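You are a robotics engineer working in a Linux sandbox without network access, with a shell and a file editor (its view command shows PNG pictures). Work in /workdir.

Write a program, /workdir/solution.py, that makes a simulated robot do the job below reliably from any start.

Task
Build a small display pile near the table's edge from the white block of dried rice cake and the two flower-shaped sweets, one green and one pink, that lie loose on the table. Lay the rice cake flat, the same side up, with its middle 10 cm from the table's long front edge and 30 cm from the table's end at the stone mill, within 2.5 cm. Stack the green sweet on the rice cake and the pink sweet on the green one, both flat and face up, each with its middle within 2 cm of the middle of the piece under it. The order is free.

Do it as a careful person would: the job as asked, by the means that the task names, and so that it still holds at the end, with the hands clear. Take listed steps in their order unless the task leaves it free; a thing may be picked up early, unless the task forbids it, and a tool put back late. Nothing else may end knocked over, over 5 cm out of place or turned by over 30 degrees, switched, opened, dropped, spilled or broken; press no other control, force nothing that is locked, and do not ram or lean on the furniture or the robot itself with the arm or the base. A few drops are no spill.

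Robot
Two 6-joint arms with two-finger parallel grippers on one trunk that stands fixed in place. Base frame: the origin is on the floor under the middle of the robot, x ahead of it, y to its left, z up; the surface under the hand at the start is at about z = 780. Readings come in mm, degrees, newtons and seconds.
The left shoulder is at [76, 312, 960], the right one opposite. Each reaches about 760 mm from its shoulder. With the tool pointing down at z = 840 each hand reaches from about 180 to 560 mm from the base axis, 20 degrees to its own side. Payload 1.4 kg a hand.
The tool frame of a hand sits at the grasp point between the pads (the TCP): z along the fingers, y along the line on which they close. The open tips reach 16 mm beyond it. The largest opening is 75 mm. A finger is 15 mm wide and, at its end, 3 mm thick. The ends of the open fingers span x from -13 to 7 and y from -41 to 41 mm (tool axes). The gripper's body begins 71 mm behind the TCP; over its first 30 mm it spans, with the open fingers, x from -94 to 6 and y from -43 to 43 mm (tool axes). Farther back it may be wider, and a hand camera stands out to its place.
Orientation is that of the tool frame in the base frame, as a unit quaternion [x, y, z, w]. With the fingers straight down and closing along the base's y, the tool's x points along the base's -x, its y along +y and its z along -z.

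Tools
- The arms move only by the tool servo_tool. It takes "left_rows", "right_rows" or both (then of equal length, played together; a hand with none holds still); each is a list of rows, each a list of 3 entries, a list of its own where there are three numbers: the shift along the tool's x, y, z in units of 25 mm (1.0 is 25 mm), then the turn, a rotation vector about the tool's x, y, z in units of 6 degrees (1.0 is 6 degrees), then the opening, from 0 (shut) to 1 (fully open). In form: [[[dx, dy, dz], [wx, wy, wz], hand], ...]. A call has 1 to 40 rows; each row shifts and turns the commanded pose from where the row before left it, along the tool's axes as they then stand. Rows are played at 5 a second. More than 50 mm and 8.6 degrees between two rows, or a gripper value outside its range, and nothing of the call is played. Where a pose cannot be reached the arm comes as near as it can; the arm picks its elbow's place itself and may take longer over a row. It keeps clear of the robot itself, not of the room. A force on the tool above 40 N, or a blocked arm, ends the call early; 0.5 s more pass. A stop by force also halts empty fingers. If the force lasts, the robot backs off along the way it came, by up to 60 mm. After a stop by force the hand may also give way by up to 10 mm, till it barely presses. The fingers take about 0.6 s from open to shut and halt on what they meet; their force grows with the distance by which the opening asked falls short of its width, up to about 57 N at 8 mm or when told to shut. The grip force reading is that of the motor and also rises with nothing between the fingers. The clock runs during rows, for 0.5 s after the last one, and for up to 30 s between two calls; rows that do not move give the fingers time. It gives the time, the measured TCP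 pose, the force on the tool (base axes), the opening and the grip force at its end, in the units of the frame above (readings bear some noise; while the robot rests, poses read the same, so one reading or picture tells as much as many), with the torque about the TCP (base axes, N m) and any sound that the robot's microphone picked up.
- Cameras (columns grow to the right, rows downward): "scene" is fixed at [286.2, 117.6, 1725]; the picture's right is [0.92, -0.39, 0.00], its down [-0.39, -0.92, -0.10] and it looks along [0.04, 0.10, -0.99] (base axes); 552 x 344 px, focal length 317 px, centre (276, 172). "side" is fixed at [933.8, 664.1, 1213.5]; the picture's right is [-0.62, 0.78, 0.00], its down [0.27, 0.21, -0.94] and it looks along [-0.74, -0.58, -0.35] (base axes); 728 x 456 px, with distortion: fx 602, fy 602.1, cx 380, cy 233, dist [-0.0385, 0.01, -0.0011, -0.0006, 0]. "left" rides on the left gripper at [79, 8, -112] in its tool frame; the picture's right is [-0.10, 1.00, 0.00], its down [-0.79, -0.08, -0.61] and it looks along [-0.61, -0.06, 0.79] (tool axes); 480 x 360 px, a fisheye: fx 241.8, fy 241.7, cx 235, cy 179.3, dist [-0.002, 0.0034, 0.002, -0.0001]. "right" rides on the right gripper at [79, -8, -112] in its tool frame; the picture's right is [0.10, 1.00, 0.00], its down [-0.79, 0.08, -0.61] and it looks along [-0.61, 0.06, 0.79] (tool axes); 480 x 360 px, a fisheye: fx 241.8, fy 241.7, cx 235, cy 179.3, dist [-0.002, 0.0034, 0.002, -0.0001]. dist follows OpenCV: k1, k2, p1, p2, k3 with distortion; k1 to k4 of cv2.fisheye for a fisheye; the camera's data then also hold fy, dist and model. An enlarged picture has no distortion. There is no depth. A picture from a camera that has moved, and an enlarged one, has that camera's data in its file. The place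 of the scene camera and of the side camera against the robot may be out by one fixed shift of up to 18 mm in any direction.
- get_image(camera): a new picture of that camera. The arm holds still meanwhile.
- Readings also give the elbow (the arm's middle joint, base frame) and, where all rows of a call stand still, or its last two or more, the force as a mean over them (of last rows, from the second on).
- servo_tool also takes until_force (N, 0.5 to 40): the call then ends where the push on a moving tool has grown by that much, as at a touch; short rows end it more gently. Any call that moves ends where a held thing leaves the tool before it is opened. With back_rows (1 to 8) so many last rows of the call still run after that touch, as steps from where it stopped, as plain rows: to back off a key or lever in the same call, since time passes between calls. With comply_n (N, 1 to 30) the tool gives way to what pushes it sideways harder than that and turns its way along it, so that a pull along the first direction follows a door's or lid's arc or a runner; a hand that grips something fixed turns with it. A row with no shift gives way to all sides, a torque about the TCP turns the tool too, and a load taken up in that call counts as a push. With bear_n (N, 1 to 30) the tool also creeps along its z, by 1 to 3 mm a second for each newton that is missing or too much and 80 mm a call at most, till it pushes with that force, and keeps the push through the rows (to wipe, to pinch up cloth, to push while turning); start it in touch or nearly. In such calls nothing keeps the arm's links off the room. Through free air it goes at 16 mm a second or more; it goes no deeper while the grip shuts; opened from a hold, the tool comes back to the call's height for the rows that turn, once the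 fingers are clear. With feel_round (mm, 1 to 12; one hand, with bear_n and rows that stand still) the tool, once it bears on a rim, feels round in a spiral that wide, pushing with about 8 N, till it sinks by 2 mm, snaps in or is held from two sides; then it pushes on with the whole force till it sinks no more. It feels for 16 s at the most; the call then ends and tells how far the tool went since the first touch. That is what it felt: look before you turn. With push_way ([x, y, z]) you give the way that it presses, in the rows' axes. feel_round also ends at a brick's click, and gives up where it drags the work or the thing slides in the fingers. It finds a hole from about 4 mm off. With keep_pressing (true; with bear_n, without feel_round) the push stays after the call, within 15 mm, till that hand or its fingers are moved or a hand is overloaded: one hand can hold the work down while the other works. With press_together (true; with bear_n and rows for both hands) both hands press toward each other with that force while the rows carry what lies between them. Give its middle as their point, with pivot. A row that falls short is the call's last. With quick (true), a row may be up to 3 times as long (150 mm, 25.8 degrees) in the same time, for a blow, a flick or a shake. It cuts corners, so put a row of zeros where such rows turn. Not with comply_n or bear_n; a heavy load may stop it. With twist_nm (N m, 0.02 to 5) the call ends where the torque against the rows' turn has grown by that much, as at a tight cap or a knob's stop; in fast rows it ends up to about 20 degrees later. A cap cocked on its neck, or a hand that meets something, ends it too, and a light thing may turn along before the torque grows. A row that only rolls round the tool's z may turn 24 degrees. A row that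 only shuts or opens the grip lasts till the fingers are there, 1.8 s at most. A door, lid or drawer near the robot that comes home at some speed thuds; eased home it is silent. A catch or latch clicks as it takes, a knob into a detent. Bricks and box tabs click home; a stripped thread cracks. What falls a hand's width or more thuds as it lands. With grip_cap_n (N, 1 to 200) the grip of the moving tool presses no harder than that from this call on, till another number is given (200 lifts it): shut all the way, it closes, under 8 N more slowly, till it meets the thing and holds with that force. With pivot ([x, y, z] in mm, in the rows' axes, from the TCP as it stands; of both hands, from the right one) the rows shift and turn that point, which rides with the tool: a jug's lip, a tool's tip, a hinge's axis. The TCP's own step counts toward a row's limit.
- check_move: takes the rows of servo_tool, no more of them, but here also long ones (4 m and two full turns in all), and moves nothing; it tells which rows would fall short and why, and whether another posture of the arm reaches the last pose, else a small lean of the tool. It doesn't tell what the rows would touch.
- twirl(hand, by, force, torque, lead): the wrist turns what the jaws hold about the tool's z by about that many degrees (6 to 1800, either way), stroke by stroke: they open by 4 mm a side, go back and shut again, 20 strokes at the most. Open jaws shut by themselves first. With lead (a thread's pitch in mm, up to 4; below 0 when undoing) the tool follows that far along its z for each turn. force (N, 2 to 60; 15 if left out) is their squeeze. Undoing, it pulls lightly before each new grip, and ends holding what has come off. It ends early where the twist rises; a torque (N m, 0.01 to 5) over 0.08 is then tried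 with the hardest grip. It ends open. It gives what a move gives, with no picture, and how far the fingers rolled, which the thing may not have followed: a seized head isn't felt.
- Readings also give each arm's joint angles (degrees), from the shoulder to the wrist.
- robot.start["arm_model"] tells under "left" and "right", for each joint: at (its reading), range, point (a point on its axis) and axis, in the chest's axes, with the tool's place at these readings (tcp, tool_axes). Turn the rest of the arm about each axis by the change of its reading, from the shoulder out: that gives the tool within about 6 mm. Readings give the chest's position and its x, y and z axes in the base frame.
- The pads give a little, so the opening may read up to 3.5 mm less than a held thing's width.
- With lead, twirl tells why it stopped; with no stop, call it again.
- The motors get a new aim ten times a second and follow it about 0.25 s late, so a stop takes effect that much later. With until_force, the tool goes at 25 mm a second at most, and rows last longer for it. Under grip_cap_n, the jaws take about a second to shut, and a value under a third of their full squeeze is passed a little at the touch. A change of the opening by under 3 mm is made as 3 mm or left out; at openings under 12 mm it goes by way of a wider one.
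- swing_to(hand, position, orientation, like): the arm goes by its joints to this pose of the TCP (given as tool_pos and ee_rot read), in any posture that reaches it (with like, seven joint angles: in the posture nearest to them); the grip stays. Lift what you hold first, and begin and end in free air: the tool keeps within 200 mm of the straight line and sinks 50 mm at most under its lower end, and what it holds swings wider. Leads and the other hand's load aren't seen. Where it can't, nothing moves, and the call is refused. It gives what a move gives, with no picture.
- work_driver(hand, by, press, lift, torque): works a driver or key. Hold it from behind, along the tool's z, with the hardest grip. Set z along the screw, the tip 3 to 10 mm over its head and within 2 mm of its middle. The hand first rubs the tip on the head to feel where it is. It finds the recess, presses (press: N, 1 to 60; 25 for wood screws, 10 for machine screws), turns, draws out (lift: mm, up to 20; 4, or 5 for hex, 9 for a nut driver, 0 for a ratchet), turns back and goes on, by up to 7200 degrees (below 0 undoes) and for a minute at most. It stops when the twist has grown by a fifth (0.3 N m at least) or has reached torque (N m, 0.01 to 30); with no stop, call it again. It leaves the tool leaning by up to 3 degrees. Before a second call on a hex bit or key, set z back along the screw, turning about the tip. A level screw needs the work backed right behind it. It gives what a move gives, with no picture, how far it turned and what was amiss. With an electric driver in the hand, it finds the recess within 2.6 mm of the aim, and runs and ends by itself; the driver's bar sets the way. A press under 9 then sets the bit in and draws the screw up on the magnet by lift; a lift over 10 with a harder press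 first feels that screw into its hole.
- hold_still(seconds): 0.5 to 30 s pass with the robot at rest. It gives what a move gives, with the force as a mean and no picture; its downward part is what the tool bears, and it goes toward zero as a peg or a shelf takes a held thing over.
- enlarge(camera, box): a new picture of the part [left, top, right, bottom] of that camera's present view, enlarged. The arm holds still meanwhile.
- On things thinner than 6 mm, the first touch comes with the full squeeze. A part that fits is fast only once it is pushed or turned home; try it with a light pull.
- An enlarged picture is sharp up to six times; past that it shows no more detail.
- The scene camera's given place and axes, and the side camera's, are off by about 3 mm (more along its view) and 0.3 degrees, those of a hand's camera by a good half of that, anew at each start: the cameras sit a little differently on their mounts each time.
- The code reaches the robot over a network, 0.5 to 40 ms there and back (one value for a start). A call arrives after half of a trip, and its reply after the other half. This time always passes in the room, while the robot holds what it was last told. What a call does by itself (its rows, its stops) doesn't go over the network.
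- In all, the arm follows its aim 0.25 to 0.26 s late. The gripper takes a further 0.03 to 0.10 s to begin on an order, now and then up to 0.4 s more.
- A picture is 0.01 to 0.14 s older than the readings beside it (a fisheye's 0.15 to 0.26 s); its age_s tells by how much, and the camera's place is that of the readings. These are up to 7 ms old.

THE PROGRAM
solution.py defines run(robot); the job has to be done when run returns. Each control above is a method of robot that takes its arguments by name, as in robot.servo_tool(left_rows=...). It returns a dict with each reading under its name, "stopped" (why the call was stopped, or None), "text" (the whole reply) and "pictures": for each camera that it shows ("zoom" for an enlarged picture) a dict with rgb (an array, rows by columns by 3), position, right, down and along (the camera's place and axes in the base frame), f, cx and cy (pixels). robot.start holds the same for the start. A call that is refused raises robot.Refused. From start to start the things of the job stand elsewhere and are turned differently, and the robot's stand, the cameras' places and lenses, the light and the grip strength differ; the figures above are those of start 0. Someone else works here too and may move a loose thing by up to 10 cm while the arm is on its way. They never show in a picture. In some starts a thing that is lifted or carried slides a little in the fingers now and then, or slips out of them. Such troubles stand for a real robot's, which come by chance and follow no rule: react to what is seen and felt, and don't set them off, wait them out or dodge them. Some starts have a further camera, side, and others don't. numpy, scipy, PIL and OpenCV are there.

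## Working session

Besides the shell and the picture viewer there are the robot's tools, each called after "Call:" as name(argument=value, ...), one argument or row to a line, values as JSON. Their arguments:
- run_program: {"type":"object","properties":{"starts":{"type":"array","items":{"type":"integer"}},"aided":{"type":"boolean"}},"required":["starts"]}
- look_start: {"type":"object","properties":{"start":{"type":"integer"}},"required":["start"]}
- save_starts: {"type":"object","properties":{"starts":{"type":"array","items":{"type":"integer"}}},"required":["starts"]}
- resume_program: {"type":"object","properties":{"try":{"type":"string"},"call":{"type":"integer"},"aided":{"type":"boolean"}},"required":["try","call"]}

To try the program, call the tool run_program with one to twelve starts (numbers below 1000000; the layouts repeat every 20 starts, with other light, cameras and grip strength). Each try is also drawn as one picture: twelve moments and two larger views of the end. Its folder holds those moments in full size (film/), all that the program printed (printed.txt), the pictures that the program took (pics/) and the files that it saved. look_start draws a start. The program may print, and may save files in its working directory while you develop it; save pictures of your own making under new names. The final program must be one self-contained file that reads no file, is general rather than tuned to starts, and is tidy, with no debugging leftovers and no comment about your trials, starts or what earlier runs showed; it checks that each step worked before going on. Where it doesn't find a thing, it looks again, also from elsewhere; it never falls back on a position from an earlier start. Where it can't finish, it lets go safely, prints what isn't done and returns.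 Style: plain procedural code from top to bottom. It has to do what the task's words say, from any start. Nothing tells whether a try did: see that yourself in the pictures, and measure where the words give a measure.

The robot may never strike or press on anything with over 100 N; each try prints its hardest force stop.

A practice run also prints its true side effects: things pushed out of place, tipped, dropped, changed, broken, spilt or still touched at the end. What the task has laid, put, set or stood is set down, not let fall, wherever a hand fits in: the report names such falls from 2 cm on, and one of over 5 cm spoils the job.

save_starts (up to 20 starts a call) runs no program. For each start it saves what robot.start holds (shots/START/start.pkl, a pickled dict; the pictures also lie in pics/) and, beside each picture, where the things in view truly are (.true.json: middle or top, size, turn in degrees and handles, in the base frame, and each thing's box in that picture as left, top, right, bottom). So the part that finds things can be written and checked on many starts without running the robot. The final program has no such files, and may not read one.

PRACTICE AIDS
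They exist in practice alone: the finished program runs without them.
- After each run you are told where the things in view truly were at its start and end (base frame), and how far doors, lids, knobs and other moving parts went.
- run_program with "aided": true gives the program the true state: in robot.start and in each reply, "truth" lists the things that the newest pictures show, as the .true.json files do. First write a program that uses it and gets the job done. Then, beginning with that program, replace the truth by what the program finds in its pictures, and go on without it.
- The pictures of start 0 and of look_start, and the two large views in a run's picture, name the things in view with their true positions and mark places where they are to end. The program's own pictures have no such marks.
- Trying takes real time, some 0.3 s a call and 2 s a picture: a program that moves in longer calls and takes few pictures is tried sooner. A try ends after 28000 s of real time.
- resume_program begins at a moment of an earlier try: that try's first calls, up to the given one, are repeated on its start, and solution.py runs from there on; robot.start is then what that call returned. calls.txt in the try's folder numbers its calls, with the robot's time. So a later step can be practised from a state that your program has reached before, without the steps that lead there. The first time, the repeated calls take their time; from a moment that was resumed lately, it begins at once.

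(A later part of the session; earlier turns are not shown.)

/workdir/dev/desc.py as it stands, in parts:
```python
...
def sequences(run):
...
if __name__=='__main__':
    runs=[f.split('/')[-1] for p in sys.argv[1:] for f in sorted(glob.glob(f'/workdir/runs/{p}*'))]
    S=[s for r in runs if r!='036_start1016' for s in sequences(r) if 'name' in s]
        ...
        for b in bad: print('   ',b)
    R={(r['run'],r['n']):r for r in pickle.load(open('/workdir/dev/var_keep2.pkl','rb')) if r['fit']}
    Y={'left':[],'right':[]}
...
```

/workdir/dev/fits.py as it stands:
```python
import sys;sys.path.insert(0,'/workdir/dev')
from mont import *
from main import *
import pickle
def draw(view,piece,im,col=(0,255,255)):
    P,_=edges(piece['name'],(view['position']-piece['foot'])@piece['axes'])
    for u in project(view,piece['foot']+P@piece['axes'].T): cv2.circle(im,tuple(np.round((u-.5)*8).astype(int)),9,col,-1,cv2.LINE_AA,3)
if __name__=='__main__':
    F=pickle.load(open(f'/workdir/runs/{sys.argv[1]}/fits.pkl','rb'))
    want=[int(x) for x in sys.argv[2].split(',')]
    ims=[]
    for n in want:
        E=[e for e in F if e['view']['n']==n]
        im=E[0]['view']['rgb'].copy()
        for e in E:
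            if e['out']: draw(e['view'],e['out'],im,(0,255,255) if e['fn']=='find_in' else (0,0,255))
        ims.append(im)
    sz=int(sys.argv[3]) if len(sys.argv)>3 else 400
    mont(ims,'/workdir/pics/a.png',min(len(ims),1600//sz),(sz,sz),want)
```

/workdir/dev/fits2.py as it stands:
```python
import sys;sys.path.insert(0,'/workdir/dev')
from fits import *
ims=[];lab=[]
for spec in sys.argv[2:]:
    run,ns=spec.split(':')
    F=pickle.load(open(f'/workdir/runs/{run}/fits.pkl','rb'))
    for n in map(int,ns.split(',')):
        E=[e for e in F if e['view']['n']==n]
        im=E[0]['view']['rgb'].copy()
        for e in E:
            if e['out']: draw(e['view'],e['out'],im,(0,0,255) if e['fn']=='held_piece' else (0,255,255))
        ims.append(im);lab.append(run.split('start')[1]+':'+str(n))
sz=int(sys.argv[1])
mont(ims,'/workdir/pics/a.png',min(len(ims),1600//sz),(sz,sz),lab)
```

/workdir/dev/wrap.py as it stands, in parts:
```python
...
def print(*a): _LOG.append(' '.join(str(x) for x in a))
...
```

Call:
run_program(
  starts=[1016,3016,3036,3000,3001,3002,3003,3004,3005,3006,3007,3008],
)

```text
start 1016: the program ran to its end; ended at 190 s after 164 calls; force stops 0; side effects: none; picture: runs/038_start1016/film.png
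truly, at the start (base frame, mm): dried rice cake middle [403.0, 211.0, 787.0], turned 133.0 degrees; table front strip top [460.0, 330.0, 780.0], turned -90.0 degrees; pressed sugar sweet middle [472.0, 80.0, 786.0], turned 56.0 degrees; pressed sugar sweet middle [415.0, 99.0, 786.0], turned -119.0 degrees; teaspoon middle [615.0, 130.0, 787.0], turned -84.0 degrees; wooden paddle middle [625.0, 332.0, 784.0], turned -86.0 degrees; tin lid middle [680.0, -120.0, 859.0], turned -98.0 degrees; kitchen timer dial middle [710.0, 240.0, 828.0], turned to 0.0 degrees (shut 0.0, open 355.0); soybean tin middle [680.0, -120.0, 822.0], turned -98.0 degrees; kitchen timer middle [710.0, 240.0, 797.0], turned -90.0 degrees; tin lid middle [705.0, 410.0, 859.0], turned -98.0 degrees; tin lid middle [680.0, -330.0, 859.0], turned -98.0 degrees; matcha tin middle [705.0, 410.0, 822.0], turned -98.0 degrees; soybean flour tin middle [680.0, -330.0, 822.0], turned -98.0 degrees
truly, at the end (base frame, mm): dried rice cake middle [419.0, -107.0, 787.0], turned 40.0 degrees; table front strip top [460.0, 330.0, 780.0], turned -90.0 degrees; pressed sugar sweet middle [419.0, -106.0, 801.0], turned 24.0 degrees; pressed sugar sweet middle [416.0, -106.0, 814.0], turned -168.0 degrees
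truly, parts that move: kitchen timer dial turns from 0 (shut) to 355 (open) degrees: 0 at the start, 0 to 0 on the way, 0 at the end; kitchen scale tare button slides from 0 (shut) to 2 (open) mm: -0 at the start, -0 to -0 on the way, -0 at the end; induction plate heat dial turns from 210 (shut) to 0 (open) degrees: 210 at the start, 210 to 210 on the way, 210 at the end
253 lines; The pile is built.

start 3016: the program ran to its end; ended at 253 s after 234 calls; force stops 0; side effects: none; picture: runs/038_start3016/film.png
truly, at the start (base frame, mm): dried rice cake middle [403.0, 211.0, 787.0], turned 133.0 degrees; table front strip top [460.0, 330.0, 780.0], turned -90.0 degrees; pressed sugar sweet middle [472.0, 80.0, 786.0], turned 56.0 degrees; pressed sugar sweet middle [415.0, 99.0, 786.0], turned -119.0 degrees; teaspoon middle [615.0, 130.0, 787.0], turned -84.0 degrees; wooden paddle middle [625.0, 332.0, 784.0], turned -86.0 degrees; kitchen timer dial middle [710.0, 240.0, 828.0], turned to 0.0 degrees (shut 0.0, open 355.0); kitchen timer middle [710.0, 240.0, 797.0], turned -90.0 degrees; tin lid middle [680.0, -120.0, 859.0], turned -98.0 degrees; tin lid middle [705.0, 410.0, 859.0], turned -98.0 degrees; soybean tin middle [680.0, -120.0, 822.0], turned -98.0 degrees; matcha tin middle [705.0, 410.0, 822.0], turned -98.0 degrees
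truly, at the end (base frame, mm): dried rice cake middle [427.0, -114.0, 787.0], turned 41.0 degrees; table front strip top [460.0, 330.0, 780.0], turned -90.0 degrees; pressed sugar sweet middle [427.0, -113.0, 801.0], turned 59.0 degrees; pressed sugar sweet middle [429.0, -113.0, 814.0], turned -169.0 degrees
truly, parts that move: kitchen timer dial turns from 0 (shut) to 355 (open) degrees: 0 at the start, 0 to 0 on the way, 0 at the end; kitchen scale tare button slides from 0 (shut) to 2 (open) mm: -0 at the start, -0 to -0 on the way, -0 at the end; induction plate heat dial turns from 210 (shut) to 0 (open) degrees: 210 at the start, 210 to 210 on the way, 210 at the end
365 lines; The pile is built.

start 3036: the program ran to its end; ended at 242 s after 202 calls; force stops 0; side effects: none; picture: runs/038_start3036/film.png
truly, at the start (base frame, mm): dried rice cake middle [403.0, 211.0, 787.0], turned 133.0 degrees; table front strip top [460.0, 330.0, 780.0], turned -90.0 degrees; pressed sugar sweet middle [472.0, 80.0, 786.0], turned 56.0 degrees; pressed sugar sweet middle [415.0, 99.0, 786.0], turned -119.0 degrees; teaspoon middle [615.0, 130.0, 787.0], turned -84.0 degrees; wooden paddle middle [625.0, 332.0, 784.0], turned -86.0 degrees; kitchen timer dial middle [710.0, 240.0, 828.0], turned to 0.0 degrees (shut 0.0, open 355.0); kitchen timer middle [710.0, 240.0, 797.0], turned -90.0 degrees; tin lid middle [680.0, -120.0, 859.0], turned -98.0 degrees; tin lid middle [705.0, 410.0, 859.0], turned -98.0 degrees
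truly, at the end (base frame, mm): dried rice cake middle [423.0, -109.0, 787.0], turned 42.0 degrees; table front strip top [460.0, 330.0, 780.0], turned -90.0 degrees; pressed sugar sweet middle [426.0, -109.0, 801.0], turned 10.0 degrees; pressed sugar sweet middle [422.0, -108.0, 814.0], turned -168.0 degrees
truly, parts that move: kitchen timer dial turns from 0 (shut) to 355 (open) degrees: 0 at the start, 0 to 0 on the way, 0 at the end; kitchen scale tare button slides from 0 (shut) to 2 (open) mm: -0 at the start, -0 to -0 on the way, -0 at the end; induction plate heat dial turns from 210 (shut) to 0 (open) degrees: 210 at the start, 210 to 210 on the way, 210 at the end
305 lines; The pile is built.

start 3000: the program ran to its end; ended at 170 s after 149 calls; force stops 0; side effects: none; picture: runs/038_start3000/film.png
truly, at the start (base frame, mm): dried rice cake middle [491.0, 127.0, 787.0], turned 112.0 degrees; table front strip top [460.0, 380.0, 780.0], turned -90.0 degrees; pressed sugar sweet middle [529.0, -61.0, 786.0], turned 80.0 degrees; pressed sugar sweet middle [505.0, 36.0, 786.0], turned 40.0 degrees; teaspoon middle [615.0, 180.0, 787.0], turned -84.0 degrees; tin lid middle [680.0, -70.0, 859.0], turned -98.0 degrees; soybean tin middle [680.0, -70.0, 822.0], turned -98.0 degrees; tin lid middle [680.0, -280.0, 859.0], turned -98.0 degrees; soybean flour tin middle [680.0, -280.0, 822.0], turned -98.0 degrees; wooden paddle middle [625.0, 382.0, 784.0], turned -86.0 degrees
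truly, at the end (base frame, mm): dried rice cake middle [425.0, -69.0, 787.0], turned 68.0 degrees; table front strip top [460.0, 380.0, 780.0], turned -90.0 degrees; pressed sugar sweet middle [430.0, -67.0, 801.0], turned 53.0 degrees; pressed sugar sweet middle [432.0, -72.0, 814.0], turned 49.0 degrees; wooden paddle middle [625.0, 382.0, 784.0], turned -86.0 degrees; tin lid middle [705.0, 460.0, 859.0], turned -98.0 degrees
truly, parts that move: kitchen timer dial turns from 0 (shut) to 355 (open) degrees: 0 at the start, 0 to 0 on the way, 0 at the end; induction plate heat dial turns from 210 (shut) to 0 (open) degrees: 210 at the start, 210 to 210 on the way, 210 at the end
227 lines; The pile is built.

start 3001: the program ran to its end; ended at 156 s after 133 calls; force stops 0; side effects: none; picture: runs/038_start3001/film.png
truly, at the start (base frame, mm): dried rice cake middle [337.0, 60.0, 787.0], turned 106.0 degrees; table front strip top [410.0, 280.0, 780.0], turned -90.0 degrees; pressed sugar sweet middle [474.0, -27.0, 786.0], turned -83.0 degrees; pressed sugar sweet middle [343.0, -20.0, 786.0], turned -137.0 degrees; teaspoon middle [565.0, 80.0, 787.0], turned -84.0 degrees; wooden paddle middle [575.0, 282.0, 784.0], turned -86.0 degrees; tin lid middle [630.0, -170.0, 859.0], turned -98.0 degrees; soybean tin middle [630.0, -170.0, 822.0], turned -98.0 degrees; kitchen timer dial middle [660.0, 190.0, 828.0], turned to 0.0 degrees (shut 0.0, open 355.0); kitchen timer middle [660.0, 190.0, 797.0], turned -90.0 degrees; tin lid middle [630.0, -380.0, 859.0], turned -98.0 degrees; tin lid middle [655.0, 360.0, 859.0], turned -98.0 degrees; soybean flour tin middle [630.0, -380.0, 822.0], turned -98.0 degrees
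truly, at the end (base frame, mm): dried rice cake middle [368.0, -168.0, 787.0], turned 102.0 degrees; table front strip top [410.0, 280.0, 780.0], turned -90.0 degrees; pressed sugar sweet middle [368.0, -168.0, 801.0], turned -97.0 degrees; pressed sugar sweet middle [364.0, -169.0, 814.0], turned -167.0 degrees; tin lid middle [630.0, -380.0, 859.0], turned -98.0 degrees; kitchen scale tare button middle [632.0, 460.0, 799.0], slid to -0.0 (shut 0.0, open 2.0); soybean flour tin middle [630.0, -380.0, 822.0], turned -98.0 degrees; tin lid middle [655.0, 360.0, 859.0], turned -98.0 degrees; matcha tin middle [655.0, 360.0, 822.0], turned -98.0 degrees; wooden paddle middle [575.0, 282.0, 784.0], turned -86.0 degrees
truly, parts that move: kitchen timer dial turns from 0 (shut) to 355 (open) degrees: 0 at the start, 0 to 0 on the way, 0 at the end; kitchen scale tare button slides from 0 (shut) to 2 (open) mm: -0 at the start, -0 to -0 on the way, -0 at the end; induction plate heat dial turns from 210 (shut) to 0 (open) degrees: 210 at the start, 210 to 210 on the way, 210 at the end
203 lines; The pile is built.

start 3002: the program ran to its end; ended at 129 s after 122 calls; force stops 0; side effects: none; picture: runs/038_start3002/film.png
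truly, at the start (base frame, mm): dried rice cake middle [336.0, 22.0, 787.0], turned 90.0 degrees; table front strip top [460.0, 330.0, 780.0], turned -90.0 degrees; pressed sugar sweet middle [555.0, -95.0, 786.0], turned -13.0 degrees; pressed sugar sweet middle [437.0, -12.0, 786.0], turned 162.0 degrees; teaspoon middle [615.0, 130.0, 787.0], turned -84.0 degrees; tin lid middle [680.0, -120.0, 859.0], turned -98.0 degrees; soybean tin middle [680.0, -120.0, 822.0], turned -98.0 degrees; tin lid middle [680.0, -330.0, 859.0], turned -98.0 degrees
truly, at the end (base frame, mm): dried rice cake middle [422.0, -122.0, 787.0], turned 103.0 degrees; table front strip top [460.0, 330.0, 780.0], turned -90.0 degrees; pressed sugar sweet middle [423.0, -121.0, 801.0], turned -24.0 degrees; pressed sugar sweet middle [424.0, -121.0, 814.0], turned 154.0 degrees; kitchen scale tare button middle [682.0, 510.0, 799.0], slid to -0.0 (shut 0.0, open 2.0)
truly, parts that move: kitchen scale tare button slides from 0 (shut) to 2 (open) mm: -0 at the start, -0 to -0 on the way, -0 at the end; kitchen timer dial turns from 0 (shut) to 355 (open) degrees: 0 at the start, 0 to 0 on the way, 0 at the end; induction plate heat dial turns from 210 (shut) to 0 (open) degrees: 210 at the start, 210 to 210 on the way, 210 at the end
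194 lines; The pile is built.

start 3003: the program ran to its end; ended at 147 s after 129 calls; force stops 0; side effects: none; picture: runs/038_start3003/film.png
truly, at the start (base frame, mm): dried rice cake middle [521.0, 207.0, 787.0], turned -140.0 degrees; table front strip top [460.0, 380.0, 780.0], turned -90.0 degrees; pressed sugar sweet middle [552.0, 53.0, 786.0], turned -15.0 degrees; pressed sugar sweet middle [340.0, 149.0, 786.0], turned -179.0 degrees; tin lid middle [680.0, -70.0, 859.0], turned -98.0 degrees; soybean tin middle [680.0, -70.0, 822.0], turned -98.0 degrees; teaspoon middle [615.0, 180.0, 787.0], turned -84.0 degrees; tin lid middle [680.0, -280.0, 859.0], turned -98.0 degrees; soybean flour tin middle [680.0, -280.0, 822.0], turned -98.0 degrees
truly, at the end (base frame, mm): dried rice cake middle [414.0, -71.0, 787.0], turned -136.0 degrees; table front strip top [460.0, 380.0, 780.0], turned -90.0 degrees; pressed sugar sweet middle [419.0, -74.0, 801.0], turned -46.0 degrees; pressed sugar sweet middle [420.0, -72.0, 814.0], turned 133.0 degrees; wooden paddle middle [625.0, 382.0, 784.0], turned -86.0 degrees
truly, parts that move: kitchen timer dial turns from 0 (shut) to 355 (open) degrees: 0 at the start, 0 to 0 on the way, 0 at the end; induction plate heat dial turns from 210 (shut) to 0 (open) degrees: 210 at the start, 210 to 210 on the way, 210 at the end
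193 lines; The pile is built.

start 3004: the program ran to its end; ended at 135 s after 117 calls; force stops 0; side effects: none; picture: runs/038_start3004/film.png
truly, at the start (base frame, mm): dried rice cake middle [360.0, 138.0, 787.0], turned 80.0 degrees; table front strip top [410.0, 280.0, 780.0], turned -90.0 degrees; pressed sugar sweet middle [502.0, -26.0, 786.0], turned 49.0 degrees; pressed sugar sweet middle [386.0, -37.0, 786.0], turned -138.0 degrees; tin lid middle [630.0, -170.0, 859.0], turned -98.0 degrees; soybean tin middle [630.0, -170.0, 822.0], turned -98.0 degrees; kitchen scale tare button middle [632.0, 460.0, 799.0], slid to -0.0 (shut 0.0, open 2.0); tin lid middle [630.0, -380.0, 859.0], turned -98.0 degrees; tin lid middle [655.0, 360.0, 859.0], turned -98.0 degrees; teaspoon middle [565.0, 80.0, 787.0], turned -84.0 degrees; soybean flour tin middle [630.0, -380.0, 822.0], turned -98.0 degrees; matcha tin middle [655.0, 360.0, 822.0], turned -98.0 degrees; wooden paddle middle [575.0, 282.0, 784.0], turned -86.0 degrees; kitchen scale middle [715.0, 520.0, 789.0], turned -87.0 degrees; small dish middle [758.0, -280.0, 792.0], turned -90.0 degrees
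truly, at the end (base frame, mm): dried rice cake middle [372.0, -172.0, 787.0], turned 35.0 degrees; table front strip top [410.0, 280.0, 780.0], turned -90.0 degrees; pressed sugar sweet middle [366.0, -171.0, 801.0], turned 11.0 degrees; pressed sugar sweet middle [365.0, -172.0, 814.0], turned -168.0 degrees; tin lid middle [630.0, -380.0, 859.0], turned -98.0 degrees; kitchen scale tare button middle [632.0, 460.0, 799.0], slid to -0.0 (shut 0.0, open 2.0); soybean flour tin middle [630.0, -380.0, 822.0], turned -98.0 degrees; tin lid middle [655.0, 360.0, 859.0], turned -98.0 degrees; matcha tin middle [655.0, 360.0, 822.0], turned -98.0 degrees; wooden paddle middle [575.0, 282.0, 784.0], turned -86.0 degrees
truly, parts that move: kitchen scale tare button slides from 0 (shut) to 2 (open) mm: -0 at the start, -0 to -0 on the way, -0 at the end; kitchen timer dial turns from 0 (shut) to 355 (open) degrees: 0 at the start, 0 to 0 on the way, 0 at the end; induction plate heat dial turns from 210 (shut) to 0 (open) degrees: 210 at the start, 210 to 210 on the way, 210 at the end
180 lines; The pile is built.

start 3005: the program ran to its end; ended at 136 s after 118 calls; force stops 0; side effects: none; picture: runs/038_start3005/film.png
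truly, at the start (base frame, mm): dried rice cake middle [317.0, 81.0, 787.0], turned -128.0 degrees; table front strip top [360.0, 280.0, 780.0], turned -90.0 degrees; pressed sugar sweet middle [418.0, 31.0, 786.0], turned -58.0 degrees; pressed sugar sweet middle [387.0, -108.0, 786.0], turned 152.0 degrees; tin lid middle [580.0, -170.0, 859.0], turned -98.0 degrees; soybean tin middle [580.0, -170.0, 822.0], turned -98.0 degrees; teaspoon middle [515.0, 80.0, 787.0], turned -84.0 degrees; wooden paddle middle [525.0, 282.0, 784.0], turned -86.0 degrees; tin lid middle [580.0, -380.0, 859.0], turned -98.0 degrees; kitchen timer dial middle [610.0, 190.0, 828.0], turned to 0.0 degrees (shut 0.0, open 355.0); soybean flour tin middle [580.0, -380.0, 822.0], turned -98.0 degrees; kitchen timer middle [610.0, 190.0, 797.0], turned -90.0 degrees; tin lid middle [605.0, 360.0, 859.0], turned -98.0 degrees; small dish middle [708.0, -280.0, 792.0], turned -90.0 degrees; induction plate heat dial middle [689.0, 40.0, 817.0], turned to 210.0 degrees (shut 210.0, open 0.0); matcha tin middle [605.0, 360.0, 822.0], turned -98.0 degrees
truly, at the end (base frame, mm): dried rice cake middle [324.0, -170.0, 787.0], turned -151.0 degrees; table front strip top [360.0, 280.0, 780.0], turned -90.0 degrees; pressed sugar sweet middle [325.0, -169.0, 801.0], turned -94.0 degrees; pressed sugar sweet middle [326.0, -168.0, 814.0], turned 159.0 degrees; tin lid middle [580.0, -380.0, 859.0], turned -98.0 degrees; kitchen scale tare button middle [582.0, 460.0, 799.0], slid to -0.0 (shut 0.0, open 2.0); soybean flour tin middle [580.0, -380.0, 822.0], turned -98.0 degrees; tin lid middle [605.0, 360.0, 859.0], turned -98.0 degrees; matcha tin middle [605.0, 360.0, 822.0], turned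 -98.0 degrees; wooden paddle middle [525.0, 282.0, 784.0], turned -86.0 degrees; kitchen scale middle [665.0, 520.0, 789.0], turned -87.0 degrees
truly, parts that move: kitchen timer dial turns from 0 (shut) to 355 (open) degrees: 0 at the start, 0 to 0 on the way, 0 at the end; induction plate heat dial turns from 210 (shut) to 0 (open) degrees: 210 at the start, 210 to 210 on the way, 210 at the end; kitchen scale tare button slides from 0 (shut) to 2 (open) mm: -0 at the start, -0 to -0 on the way, -0 at the end
181 lines; The pile is built.

start 3006: the program ran to its end; ended at 250 s after 208 calls; force stops 0; side effects: none; picture: runs/038_start3006/film.png
truly, at the start (base frame, mm): dried rice cake middle [369.0, 133.0, 787.0], turned 164.0 degrees; table front strip top [360.0, 330.0, 780.0], turned -90.0 degrees; pressed sugar sweet middle [440.0, 2.0, 786.0], turned -163.0 degrees; pressed sugar sweet middle [320.0, -49.0, 786.0], turned -178.0 degrees; tin lid middle [580.0, -120.0, 859.0], turned -98.0 degrees; soybean tin middle [580.0, -120.0, 822.0], turned -98.0 degrees; tin lid middle [580.0, -330.0, 859.0], turned -98.0 degrees; teaspoon middle [515.0, 130.0, 787.0], turned -84.0 degrees; soybean flour tin middle [580.0, -330.0, 822.0], turned -98.0 degrees; wooden paddle middle [525.0, 332.0, 784.0], turned -86.0 degrees; kitchen timer dial middle [610.0, 240.0, 828.0], turned to 0.0 degrees (shut 0.0, open 355.0); kitchen timer middle [610.0, 240.0, 797.0], turned -90.0 degrees; small dish middle [708.0, -230.0, 792.0], turned -90.0 degrees; tin lid middle [605.0, 410.0, 859.0], turned -98.0 degrees; induction plate heat dial middle [689.0, 90.0, 817.0], turned to 210.0 degrees (shut 210.0, open 0.0); matcha tin middle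 [605.0, 410.0, 822.0], turned -98.0 degrees
truly, at the end (base frame, mm): dried rice cake middle [324.0, -124.0, 787.0], turned -149.0 degrees; table front strip top [360.0, 330.0, 780.0], turned -90.0 degrees; pressed sugar sweet middle [323.0, -127.0, 801.0], turned 158.0 degrees; pressed sugar sweet middle [325.0, -126.0, 814.0], turned 160.0 degrees; kitchen scale tare button middle [582.0, 510.0, 799.0], slid to -0.0 (shut 0.0, open 2.0); tin lid middle [605.0, 410.0, 859.0], turned -98.0 degrees; tin lid middle [580.0, -330.0, 859.0], turned -98.0 degrees; wooden paddle middle [525.0, 332.0, 784.0], turned -86.0 degrees; matcha tin middle [605.0, 410.0, 822.0], turned -98.0 degrees; soybean flour tin middle [580.0, -330.0, 822.0], turned -98.0 degrees; kitchen scale middle [665.0, 570.0, 789.0], turned -87.0 degrees
truly, parts that move: kitchen timer dial turns from 0 (shut) to 355 (open) degrees: 0 at the start, 0 to 0 on the way, 0 at the end; induction plate heat dial turns from 210 (shut) to 0 (open) degrees: 210 at the start, 210 to 210 on the way, 210 at the end; kitchen scale tare button slides from 0 (shut) to 2 (open) mm: -0 at the start, -0 to -0 on the way, -0 at the end
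300 lines; The pile is built.

start 3007: the program ran to its end; ended at 170 s after 159 calls; force stops 0; side effects: none; picture: runs/038_start3007/film.png
truly, at the start (base frame, mm): dried rice cake middle [422.0, 169.0, 787.0], turned -13.0 degrees; table front strip top [410.0, 330.0, 780.0], turned -90.0 degrees; pressed sugar sweet middle [483.0, -12.0, 786.0], turned 142.0 degrees; pressed sugar sweet middle [460.0, 49.0, 786.0], turned -28.0 degrees; teaspoon middle [565.0, 130.0, 787.0], turned -84.0 degrees; wooden paddle middle [575.0, 332.0, 784.0], turned -86.0 degrees; kitchen timer dial middle [660.0, 240.0, 828.0], turned to 0.0 degrees (shut 0.0, open 355.0); kitchen timer middle [660.0, 240.0, 797.0], turned -90.0 degrees; tin lid middle [655.0, 410.0, 859.0], turned -98.0 degrees; matcha tin middle [655.0, 410.0, 822.0], turned -98.0 degrees; tin lid middle [630.0, -120.0, 859.0], turned -98.0 degrees; induction plate heat dial middle [739.0, 90.0, 817.0], turned to 210.0 degrees (shut 210.0, open 0.0); soybean tin middle [630.0, -120.0, 822.0], turned -98.0 degrees; kitchen scale tare button middle [632.0, 510.0, 799.0], slid to -0.0 (shut 0.0, open 2.0)
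truly, at the end (base frame, mm): dried rice cake middle [370.0, -113.0, 787.0], turned 35.0 degrees; table front strip top [410.0, 330.0, 780.0], turned -90.0 degrees; pressed sugar sweet middle [366.0, -112.0, 801.0], turned 124.0 degrees; pressed sugar sweet middle [367.0, -115.0, 814.0], turned -55.0 degrees; kitchen scale tare button middle [632.0, 510.0, 799.0], slid to -0.0 (shut 0.0, open 2.0); tin lid middle [630.0, -330.0, 859.0], turned -98.0 degrees; tin lid middle [655.0, 410.0, 859.0], turned -98.0 degrees; wooden paddle middle [575.0, 332.0, 784.0], turned -86.0 degrees; soybean flour tin middle [630.0, -330.0, 822.0], turned -98.0 degrees; matcha tin middle [655.0, 410.0, 822.0], turned -98.0 degrees
truly, parts that move: kitchen timer dial turns from 0 (shut) to 355 (open) degrees: 0 at the start, 0 to 0 on the way, 0 at the end; induction plate heat dial turns from 210 (shut) to 0 (open) degrees: 210 at the start, 210 to 210 on the way, 210 at the end; kitchen scale tare button slides from 0 (shut) to 2 (open) mm: -0 at the start, -0 to -0 on the way, -0 at the end
254 lines; The pile is built.

start 3008: the program ran to its end; ended at 190 s after 166 calls; force stops 0; side effects: none; picture: runs/038_start3008/film.png
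truly, at the start (base frame, mm): dried rice cake middle [293.0, 203.0, 787.0], turned -71.0 degrees; table front strip top [360.0, 380.0, 780.0], turned -90.0 degrees; pressed sugar sweet middle [427.0, 69.0, 786.0], turned 169.0 degrees; pressed sugar sweet middle [279.0, 2.0, 786.0], turned -119.0 degrees; teaspoon middle [515.0, 180.0, 787.0], turned -84.0 degrees; wooden paddle middle [525.0, 382.0, 784.0], turned -86.0 degrees; kitchen timer dial middle [610.0, 290.0, 828.0], turned to 0.0 degrees (shut 0.0, open 355.0); kitchen timer middle [610.0, 290.0, 797.0], turned -90.0 degrees; tin lid middle [580.0, -70.0, 859.0], turned -98.0 degrees; tin lid middle [605.0, 460.0, 859.0], turned -98.0 degrees; soybean tin middle [580.0, -70.0, 822.0], turned -98.0 degrees; matcha tin middle [605.0, 460.0, 822.0], turned -98.0 degrees; induction plate heat dial middle [689.0, 140.0, 817.0], turned to 210.0 degrees (shut 210.0, open 0.0); tin lid middle [580.0, -280.0, 859.0], turned -98.0 degrees; soybean flour tin middle [580.0, -280.0, 822.0], turned -98.0 degrees; kitchen scale tare button middle [582.0, 560.0, 799.0], slid to -0.0 (shut 0.0, open 2.0)
truly, at the end (base frame, mm): dried rice cake middle [320.0, -65.0, 787.0], turned -145.0 degrees; table front strip top [360.0, 380.0, 780.0], turned -90.0 degrees; pressed sugar sweet middle [316.0, -61.0, 801.0], turned 162.0 degrees; pressed sugar sweet middle [320.0, -59.0, 814.0], turned -158.0 degrees; tin lid middle [605.0, 460.0, 859.0], turned -98.0 degrees; kitchen scale tare button middle [582.0, 560.0, 799.0], slid to -0.0 (shut 0.0, open 2.0); wooden paddle middle [525.0, 382.0, 784.0], turned -86.0 degrees; matcha tin middle [605.0, 460.0, 822.0], turned -98.0 degrees; tin lid middle [580.0, -280.0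, 859.0], turned -98.0 degrees; soybean flour tin middle [580.0, -280.0, 822.0], turned -98.0 degrees
truly, parts that move: kitchen timer dial turns from 0 (shut) to 355 (open) degrees: 0 at the start, 0 to 0 on the way, 0 at the end; induction plate heat dial turns from 210 (shut) to 0 (open) degrees: 210 at the start, 210 to 210 on the way, 210 at the end; kitchen scale tare button slides from 0 (shut) to 2 (open) mm: -0 at the start, -0 to -0 on the way, -0 at the end
247 lines; The pile is built.
```

```bash
cd /workdir && cp dev/main.py dev/main_038.py && python dev/score.py 038; python dev/desc.py 038 2>&1 | head -8; cat > dev/aborts.py <<'E'
import sys,glob
sys.path.insert(0,'/workdir/dev')
from desc import *
for p in sys.argv[1:]:
    for f in sorted(glob.glob(f'/workdir/runs/{p}*')):
        r=f.split('/')[-1]
        for s in sequences(r):
            mx=max(t['F'][2] for t in s['steps'])
            if not s['ok'] or mx>9: print(r,s.get('name'),s['ok'],len(s['steps']),'last n',s['steps'][-1]['n'],'Fz',[t['F'][2] for t in s['steps'][2:]].__repr__().replace('np.float64',''),'seen' if 'foot' in s['steps'][-1] else 'lost')
E
python dev/aborts.py 038
```

```text
1016 EBH cake:l22 cake:r15 green:l22 pink:r22 None 
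3000 cake:l22 green:r22 pink:l22!R! pink:l38 None 
3001 cake:r15!R! cake:r22 green:r15 pink:r15 None 
3002 cake:r15 green:r30 pink:r15 None 
3003 cake:l22 green:l22 pink:l22 None 
3004 cake:l30 green:r22 pink:r15 None 
3005 cake:l22 green:r15 pink:r15 None 
3006 pink*:l15 cake:l15 cake:l15 green:l15 pink:r15 None 
3007 EBH cake:l22!R! cake:l22 green:r22 pink:r22 None 
3008 cake:l15 cake:l15 green:l15 pink:r15 None 
3016 EBH cake:l30!R! cake:l22 green:r30!R! green:l30!R! green:r30!R! green:l30 pink:r22 None 
3036 EBH cake:l30!B! cake:l30 cake:r15 green:r30 pink:r22 None {'stopped in row 3 (left hand): the held thing left '}
cake jumps [1.6 3.8 5.8 6.3 6.5] F high [-1.1  1.   2.1  2.7  2.8] 41
green jumps [1.6 3.8 6.1 6.5 6.7] F high [-0.6  0.5  1.8  2.2  2.3] 36
pink jumps [1.7 3.2 5.2 5.2 5.2] F high [-0.8  0.7  1.7  2.4  2.5] 27
Traceback (most recent call last):
  File "/workdir/dev/desc.py", line 42, in <module>
    for h in Y: print(h,len(Y[h]),np.percentile(Y[h],[0,5,25,50,75,95,100]).round(1))
                                  ~~~~~~~~~~~~~^^^^^^^^^^^^^^^^^^^^^^^^^^^^
038_start3000 pink False 3 last n 98 Fz [(0.6)] lost
038_start3001 cake False 3 last n 11 Fz [(1.4)] lost
038_start3007 cake False 3 last n 32 Fz [(0.4)] lost
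038_start3016 cake False 3 last n 32 Fz [(1.3)] lost
038_start3016 green False 8 last n 102 Fz [(0.2), (0.7), (2.0), (1.0), (0.4), (-1.2)] seen
038_start3016 green False 8 last n 125 Fz [(0.0), (1.8), (1.2), (1.4), (0.7), (-0.5)] seen
038_start3016 green False 8 last n 149 Fz [(-0.4), (1.0), (1.7), (0.8), (0.3), (-0.5)] seen
```

```bash
cd /workdir && awk '/^#8[6-9] /,/^#175 /' runs/038_start3016/dbg.txt | grep -v "enlarge\|get_image\|check_move" | cut -c1-170 | head -90; python dev/fits2.py 400 038_start3016:93,95,97,99,101,103,124,126
```

```text
  > find_in pink [408.2  99.2 780. ] up[-0. -0.] yaw25 s0.92 c0.01 d1
  > find_in green [464.1  78.1 780. ] up[ 0. -0.] yaw56 s0.91 c0.07 d1
  > next_step [green, [ 419.7 -114.4  795.1], cake]
  > plan_carry {'yaw': 55.6, 'tilt': 30.0, 'place_tilt': 30.0, 'approach': 30.0, 'cost': 3.9, 'hand': 'right', 'place_yaw': 13.6, 'lift': 33.7}
#89 t103.8 r rows15 [400.6  18.6 932.9] F[-5.1, -5.3, -1.4] w52.8 g0.0 j[43, 25, 0, 87, 37, 89, 1]  
#90 t105.0 r rows3 [434.8  34.8 868.7] F[-4.0, -3.4, -0.8] w52.8 g0.2 j[40, 37, 0, 83, 31, 83, -14]  
  > find_in green [466.6  93.8 798.8] up[-1.1 -6.1] yaw54 s0.82 c0.06 d1
#92 t107.0 r rows5 [458.2  72.3 860.4] F[-3.9, -3.8, 0.2] w52.8 g0.0 j[41, 44, 0, 76, 26, 80, -10]  
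  > find_in green [462.6  96.4 797.2] up[ 1.1 -4.7] yaw55 s0.76 c0.16 d1
#94 t108.5 r rows4 [460.5  91.  835. ] F[-5.2, -4.5, 0.7] w52.8 g0.0 j[42, 50, 0, 69, 27, 80, -10]  
  > find_in green [461.4  94.5 795.9] up[ 1.1 -4.7] yaw55 s0.71 c0.12 d1
#96 t110.2 r rows5 [457.9  90.4 817.3] F[-1.0, -0.9, 2.0] w52.8 g0.1 j[42, 52, 0, 70, 26, 79, -10]  
  > find_in green [461.4  93.1 795.3] up[ 1.  -4.7] yaw56 s0.70 c0.10 d1
#98 t111.3 r rows2 [457.   87.2 810.7] F[0.2, 0.5, 1.0] w52.8 g0.0 j[42, 52, 0, 71, 25, 79, -10]  
  > find_in green [462.4  91.2 795.6] up[ 0.9 -4.6] yaw55 s0.70 c0.07 d1
#100 t112.6 r rows3 [457.8  85.8 809.7] F[4.7, 3.7, 0.4] w52.8 g0.0 j[42, 52, 0, 72, 24, 79, -10]  
  > find_in green [462.   87.5 797.1] up[ 0.8 -4.6] yaw56 s0.65 c0.06 d1
#102 t113.8 r rows3 [456.5  80.  809.7] F[2.4, 2.9, -1.2] w52.8 g0.0 j[42, 51, 0, 73, 24, 79, -11]  
  > find_in green [463.8  88.8 797.1] up[ 0.8 -4.5] yaw55 s0.65 c0.05 d1
  > reach_round None
  > carry False
#104 t115.3 r rows4 [454.   77.8 851. ] F[-0.7, -0.2, -1.9] w52.8 g0.1 j[42, 48, 0, 70, 32, 79, -11]  
#105 t116.6 r rows4 [417.4  41.  941. ] F[-1.0, -1.7, -1.4] w52.8 g0.0 j[44, 29, 0, 80, 37, 90, 0]  
#106 t120.3 r rows15 [ 278.2 -514.3 1007.7] F[-5.7, 4.5, -4.1] w74.8 g0.1 j[-45, 17, 0, 78, 84, 90, 0]  
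  > find_in cake [ 419.7 -114.4  780.1] up[0. 0.] yaw41 s0.91 c0.03 d0
  > find_in pink [408.2  99.2 780. ] up[-0. -0.] yaw25 s0.92 c0.01 d1
  > find_in green [464.1  78.1 780. ] up[0. 0.] yaw56 s0.91 c0.07 d1
  > next_step [green, [ 419.7 -114.4  795.1], cake]
  > plan_carry {'yaw': -16.3, 'tilt': 30.0, 'place_tilt': 30.0, 'approach': 30.0, 'cost': 4.1, 'hand': 'left', 'place_yaw': -49.0, 'lift': 33.7}
#112 t126.0 l rows13 [388.4 121.9 923.2] F[0.9, -0.1, -0.6] w54.2 g0.1 j[28, 7, 0, 113, 31, 89, 0]  
#113 t127.2 l rows3 [413.4  95.2 869.5] F[-2.4, 1.7, 0.7] w54.2 g0.1 j[32, 18, 0, 112, 21, 98, 13]  
  > find_in green [469.5  69.8 796.1] up[-3.4  2.8] yaw57 s0.89 c0.06 d1
#115 t129.2 l rows5 [449.5  75.1 856.6] F[-4.4, 2.5, 0.0] w54.2 g0.0 j[32, 25, 0, 107, 14, 98, 14]  
  > find_in green [470.3  70.9 793.4] up[-3.9  2.9] yaw56 s0.89 c0.06 d1
#117 t130.7 l rows4 [460.7  74.3 828.8] F[-2.7, 1.7, 1.8] w54.2 g0.1 j[31, 30, 0, 107, 10, 97, 14]  
  > find_in green [468.3  72.8 792.8] up[-3.9  2.9] yaw56 s0.77 c0.06 d1
#119 t132.4 l rows5 [466.9  72.4 817.6] F[0.5, -2.0, 1.2] w54.2 g0.1 j[30, 32, 0, 108, 6, 97, 13]  
  > find_in green [468.4  73.5 791.9] up[-3.9  2.9] yaw56 s0.75 c0.18 d1
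#121 t133.6 l rows3 [460.8  76.4 809.6] F[-2.4, 0.4, 1.4] w54.2 g0.1 j[30, 32, 0, 109, 5, 96, 13]  
  > find_in green [467.2  74.4 792.5] up[-3.9  3. ] yaw55 s0.70 c0.09 d1
#123 t134.7 l rows2 [460.7  76.9 809.8] F[1.4, -1.8, 0.7] w54.2 g0.1 j[30, 32, 0, 109, 5, 96, 12]  
  > find_in green [466.9  74.3 793.3] up[-4.  3.] yaw56 s0.66 c0.08 d1
#125 t135.8 l rows2 [457.9  77.9 807.9] F[2.7, -1.4, -0.5] w54.2 g0.0 j[30, 32, 0, 110, 5, 96, 12]  
  > find_in green [467.3  73.7 793.7] up[-4.  3.] yaw56 s0.70 c0.06 d1
  > reach_round None
  > carry False
#127 t137.3 l rows4 [454.   80.1 848.2] F[0.4, 0.5, -1.4] w54.2 g0.1 j[30, 26, 0, 107, 14, 96, 12]  
#128 t138.2 l rows2 [453.7  80.3 853.9] F[1.0, 0.9, -2.8] w54.2 g0.1 j[30, 26, 0, 107, 15, 96, 12]  
#129 t139.5 l rows4 [408.5 105.2 942. ] F[4.7, -1.9, 0.9] w54.2 g0.1 j[29, 8, 0, 109, 29, 91, 1]  
#130 t142.7 l rows13 [ 280.2  518.6 1004.6] F[-3.2, -3.5, -2.6] w75.1 g0.0 j[-45, 18, 0, 78, 84, 90, 0]  
  > find_in cake [ 419.7 -114.4  780.1] up[0. 0.] yaw41 s0.91 c0.04 d0
  > find_in pink [408.2  99.2 780. ] up[-0. -0.] yaw25 s0.92 c0.01 d1
  > find_in green [464.1  78.1 780. ] up[-0. -0.] yaw56 s0.91 c0.07 d1
  > next_step [green, [ 419.7 -114.4  795.1], cake]
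  > plan_carry {'yaw': 19.7, 'tilt': 30.0, 'place_tilt': 30.0, 'approach': 30.0, 'cost': 6.1, 'hand': 'right', 'place_yaw': 13.6, 'lift': 33.7}
#136 t149.0 r rows15 [399.3  16.1 924.6] F[-6.7, -5.9, -1.5] w52.8 g0.0 j[43, 25, 0, 89, 36, 90, 0]  
#137 t150.5 r rows5 [417.9  62.3 870.3] F[-4.1, -5.8, -0.5] w52.8 g0.0 j[48, 40, 0, 78, 34, 104, 24]  
  > find_in green [463.4 100.9 797.4] up[-2.5 -5.9] yaw54 s0.87 c0.06 d1
#139 t152.6 r rows5 [440.2  89.  856.4] F[-4.5, -4.5, -0.4] w52.8 g0.0 j[47, 45, 0, 74, 30, 102, 26]  
  > find_in green [464.   97.9 795.6] up[-2.3 -6.4] yaw54 s0.79 c0.07 d1
#141 t154.0 r rows4 [457.6  93.6 831.2] F[-5.3, -5.8, 1.0] w52.8 g0.1 j[46, 50, 0, 72, 25, 102, 26]  
  > find_in green [463.9  96.1 794.6] up[-2.3 -6.4] yaw54 s0.74 c0.07 d1
#143 t155.7 r rows5 [461.3  95.3 820.1] F[-0.5, 0.6, 1.7] w52.8 g0.1 j[46, 51, 0, 73, 23, 101, 26]  
  > find_in green [463.2  95.2 794.6] up[-2.3 -6.3] yaw55 s0.70 c0.07 d1
#145 t157.0 r rows3 [456.1  90.1 809.2] F[1.3, 1.8, 0.8] w52.8 g0.0 j[46, 51, 0, 75, 22, 101, 25]  
  > find_in green [462.7  93.8 795.1] up[-2.3 -6.4] yaw54 s0.71 c0.00 d1
#147 t158.2 r rows3 [456.1  90.  808.8] F[2.6, 4.2, 0.3] w52.8 g0.1 j[46, 51, 0, 75, 22, 101, 25]  
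  > find_in green [462.5  94.  796.1] up[-2.4 -6.4] yaw55 s0.67 c0.01 d1
#149 t159.5 r rows3 [454.8  88.8 809.1] F[2.9, 2.9, -0.5] w52.8 g0.0 j[46, 50, 0, 75, 22, 101, 25]  
  > find_in green [462.7  94.  796.3] up[-2.4 -6.4] yaw54 s0.71 c0.01 d1
  > reach_round None
  > carry False
#151 t161.0 r rows4 [452.1  85.  850.1] F[0.1, 0.5, -3.0] w52.8 g0.1 j[46, 47, 0, 72, 29, 101, 25]  
#152 t162.5 r rows5 [415.1  47.1 942.3] F[1.7, 4.3, 1.3] w52.8 g0.0 j[44, 28, 0, 81, 36, 90, 0]  
#153 t166.1 r rows15 [ 281.8 -521.8 1000.9] F[-3.8, 4.8, -1.7] w74.8 g0.1 j[-45, 20, 0, 77, 84, 90, 0]  
  > find_in cake [ 419.7 -114.4  780.1] up[0. 0.] yaw41 s0.91 c0.03 d0
  > find_in pink [408.2  99.2 780. ] up[-0. -0.] yaw25 s0.93 c0.01 d1
  > find_in green [464.1  78.1 780. ] up[0. 0.] yaw56 s0.91 c0.07 d1
  > next_step [green, [ 419.7 -114.4  795.1], cake]
  > plan_carry {'yaw': -52.4, 'tilt': 30.0, 'place_tilt': 30.0, 'approach': 30.0, 'cost': 6.8, 'hand': 'left', 'place_yaw': -49.0, 'lift': 33.7}
#159 t172.1 l rows13 [385.6 121.4 925.8] F[-3.0, 1.2, -0.9] w53.9 g0.1 j[28, 6, 0, 113, 32, 89, 0]  
#160 t173.6 l rows5 [433.2 121.7 869.1] F[-4.2, 1.1, 0.4] w53.9 g0.0 j[23, 21, 0, 108, 25, 76, -26]  
  > find_in green [473.2  76.3 795.2] up[-2.8  3. ] yaw56 s0.89 c0.06 d1
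#162 t175.7 l rows5 [461.3  95.1 855.3] F[-2.8, 1.6, 1.0] w53.9 g0.0 j[24, 26, 0, 105, 18, 75, -24]  
  > find_in green [471.4  72.7 792.7] up[-3.4  3.5] yaw56 s0.89 c0.06 d1
#164 t177.2 l rows4 [465.4  79.2 829.9] F[-2.6, 1.3, 1.1] w53.9 g0.1 j[25, 30, 0, 105, 12, 75, -23]  
  > find_in green [469.7  73.8 792.1] up[-3.5  3.6] yaw56 s0.79 c0.07 d1
#166 t178.9 l rows5 [468.7  77.  815.3] F[0.8, 0.9, 1.4] w53.9 g0.1 j[26, 33, 0, 106, 8, 76, -22]  
  > find_in green [468.7  74.1 791.8] up[-3.5  3.6] yaw55 s0.72 c0.17 d1
#168 t180.2 l rows3 [464.9  78.8 810.4] F[0.0, 0.0, 0.9] w53.9 g0.0 j[26, 33, 0, 107, 8, 75, -23]  
```

View /workdir/pics/a.png

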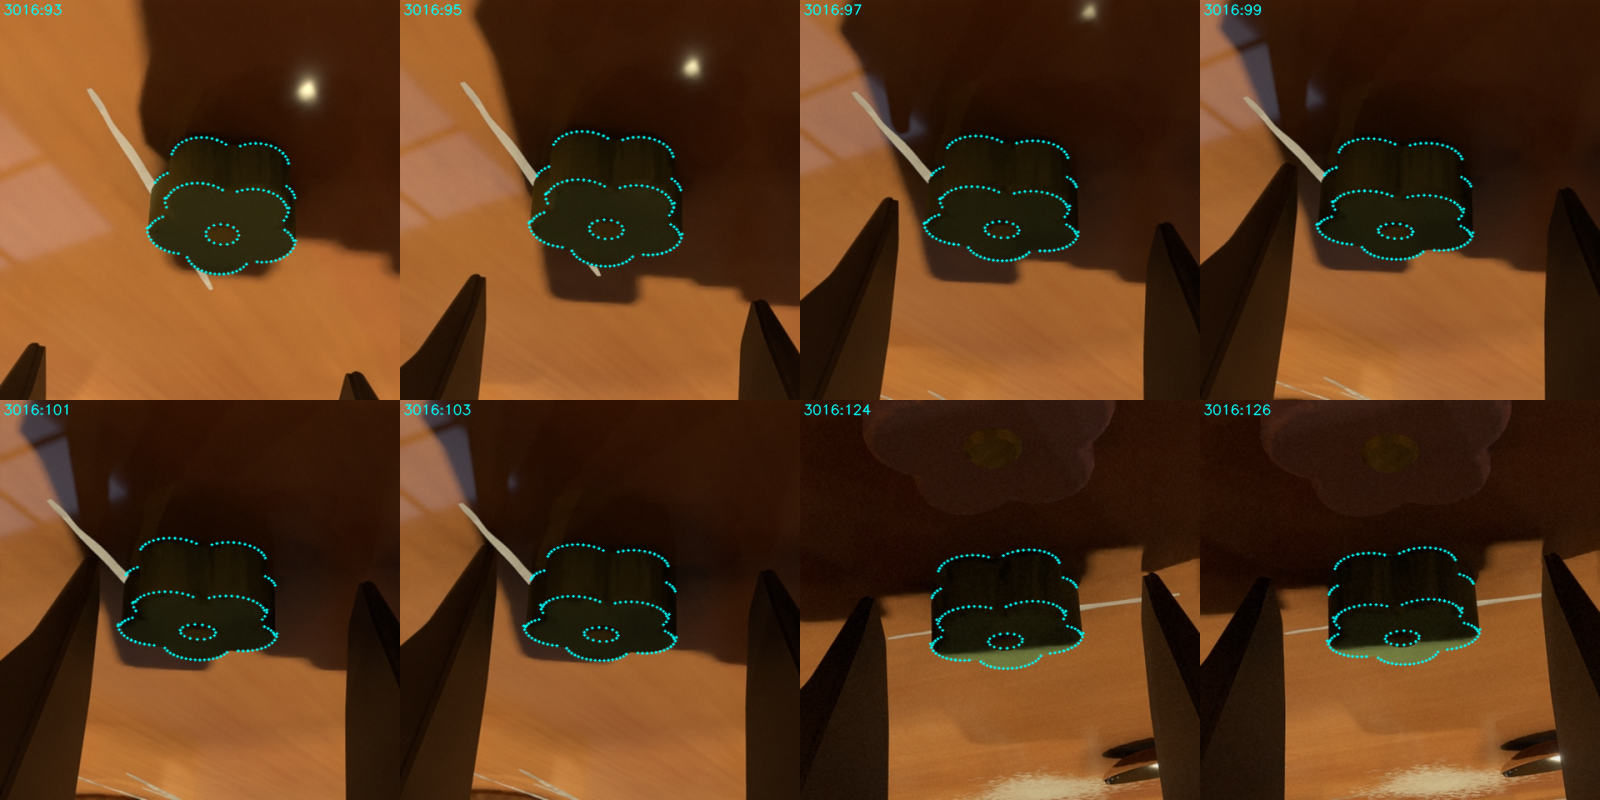

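```bash
cd /workdir && python - <<'E'
import sys,glob
sys.path.insert(0,'dev')
from desc import *
n=0;low=[]
for f in sorted(glob.glob('/workdir/runs/03[2-8]*')):
    r=f.split('/')[-1]
    if r=='036_start1016': continue
    for s in sequences(r):
        T=[t for t in s['steps'] if 'foot' in t]
        if len(T)<4: continue
        n+=1; tilt=np.radians(s['plan']['tilt'])
        c=[round(float(t['p'][2]-16*np.cos(tilt)-7*np.sin(tilt)-t['foot'][2]),1) for t in T[3:]]
        if min(c)<0.8: low.append((r,s['name'],s['plan']['tilt'],s['ok'],c,[float(t['F'][2]) for t in T[3:]]))
print(n,len(low))
for l in low[:45]: print(*l)
E
```

```text
239 46
032_start1000 pink 22.0 True [8.2, 0.7, 0.5, 0.5] [1.6, 2.5, 1.3, 0.8]
032_start1002 pink 15.0 True [5.4, 0.7, -0.4, -0.7] [1.8, 1.8, 1.1, -0.1]
032_start1003 green 30.0 True [4.8, 0.9, 0.5, 0.8] [1.3, -0.1, 0.2, -0.2]
032_start1004 green 22.0 True [6.8, -1.8, -1.5, -1.3] [1.9, 1.0, -0.4, -0.5]
032_start1006 pink 15.0 True [3.2, -0.5, -0.5, -0.1] [1.8, 2.0, -0.2, -0.6]
032_start1009 pink 15.0 True [8.0, -0.1, -0.2, 2.3] [1.5, 0.3, -0.2, 0.2]
033_start1012 pink 15.0 True [7.9, 0.4, 0.4, 0.5] [3.2, 3.1, 1.2, 1.0]
033_start1014 cake 30.0 True [3.9, 0.9, 0.1, -1.4] [1.6, 0.5, 0.0, -0.2]
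033_start1014 green 22.0 True [6.5, 0.3, 0.6, 1.9] [1.4, 0.4, -0.3, 1.0]
033_start1016 green 30.0 True [5.9, -0.5, -0.9, -0.5] [1.7, 2.6, 0.5, -0.6]
033_start1017 pink 15.0 True [4.6, 0.3, 1.2] [1.9, 1.9, -0.5]
033_start1019 green 15.0 True [8.4, -0.1, 0.4, 0.1] [2.0, -0.1, 0.5, 0.6]
033_start1021 green 15.0 True [4.4, 0.6, 0.4, 0.2] [1.1, 2.0, 0.2, 0.3]
033_start1022 green 22.0 True [8.9, 0.4, 0.2, 0.2] [1.1, 2.1, 0.1, 0.3]
033_start1023 cake 22.0 True [5.2, 0.1, 0.0, 0.1] [1.0, 2.0, 1.3, -0.2]
034_start1026 pink 15.0 True [0.7, 0.2, -0.1, -1.4] [0.7, 0.8, -0.8, -0.3]
034_start1027 pink 22.0 True [6.0, -0.7, 1.5] [0.9, 0.9, -1.0]
034_start1035 pink 15.0 True [7.4, -0.2, -0.3, -0.2] [1.1, 0.6, -0.5, -1.0]
034_start1037 green 15.0 True [6.5, 0.5, 0.7, 2.4] [1.5, 1.0, 0.0, 0.9]
034_start1037 pink 15.0 True [7.0, 0.2, -0.3, -0.7] [1.8, 0.9, 0.6, -0.6]
035_start2000 green 22.0 True [6.8, 0.1, 0.2, 0.0] [1.5, 2.1, 1.0, 0.7]
035_start2000 pink 22.0 True [7.3, -0.4, 0.0, -0.6] [2.2, 2.5, 0.3, -0.1]
035_start2001 cake 15.0 True [17.0, 4.4, 1.0, -0.2, 2.7] [1.0, 0.6, 1.3, 0.1, 1.0]
035_start2002 green 15.0 True [-1.2, -1.0, -0.9, -1.1] [1.7, 0.2, -1.2, -0.7]
035_start2004 green 22.0 True [15.4, 0.2, 0.1, -0.1, 0.1] [1.7, 1.5, 1.4, 1.0, -0.3]
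035_start2006 pink 15.0 True [0.4, 0.2, -0.2, -0.3] [1.6, 0.6, 0.2, -0.4]
035_start2009 green 30.0 True [7.7, -0.3, -0.2, -0.4] [1.4, 1.5, 0.7, -1.0]
035_start2009 pink 15.0 True [0.3, 0.2, -0.6, -0.8] [0.0, 1.2, 0.3, -0.5]
035_start2012 pink 15.0 True [7.0, 0.0, -0.1, 2.3] [1.7, 1.2, -0.5, -0.3]
036_start2000 green 22.0 True [8.4, -0.6, -0.6, -0.3] [1.7, 1.6, 0.6, -0.7]
036_start2000 pink 22.0 True [5.5, 0.7] [0.8, 2.1]
038_start1016 pink 22.0 True [18.1, 6.8, 0.7] [-0.7, 1.6, 1.2]
038_start3000 cake 22.0 True [19.4, 7.1, 0.3, 0.3, -0.3] [0.8, 2.4, 1.5, -0.4, -0.2]
038_start3000 pink 38.0 True [5.6, -0.5, -1.1, -0.3] [1.3, 2.3, 0.0, -1.4]
038_start3003 green 22.0 True [7.1, 0.0, -0.4, -0.1] [0.8, 1.8, 1.3, -0.5]
038_start3004 cake 30.0 True [20.6, 4.8, 0.6, 0.6, 0.6] [1.4, 2.5, 0.7, -0.3, 0.8]
038_start3006 pink 15.0 True [7.7, -0.2, -0.4, -0.6] [1.4, 0.7, 0.3, 0.1]
038_start3007 green 22.0 True [8.0, -0.8, -0.8, -1.0] [1.9, 0.9, 0.6, -1.0]
038_start3007 pink 22.0 True [3.8, -1.2, -1.2, -0.9] [1.5, 1.1, 1.0, -1.1]
038_start3016 green 30.0 False [4.6, -2.3, -4.8, -4.8] [2.0, 1.0, 0.4, -1.2]
038_start3016 green 30.0 False [8.3, -0.3, -0.9, -3.2] [1.2, 1.4, 0.7, -0.5]
038_start3016 green 30.0 False [8.1, -3.3, -4.7, -4.6] [1.7, 0.8, 0.3, -0.5]
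038_start3016 green 30.0 True [6.1, 0.7] [1.4, 0.9]
038_start3016 pink 22.0 True [5.2, -0.9, -1.5, -1.8] [1.2, 1.0, 0.0, -0.5]
038_start3036 green 30.0 True [8.2, -1.1, -1.9, -1.8] [1.5, 2.3, 0.5, -0.1]
```

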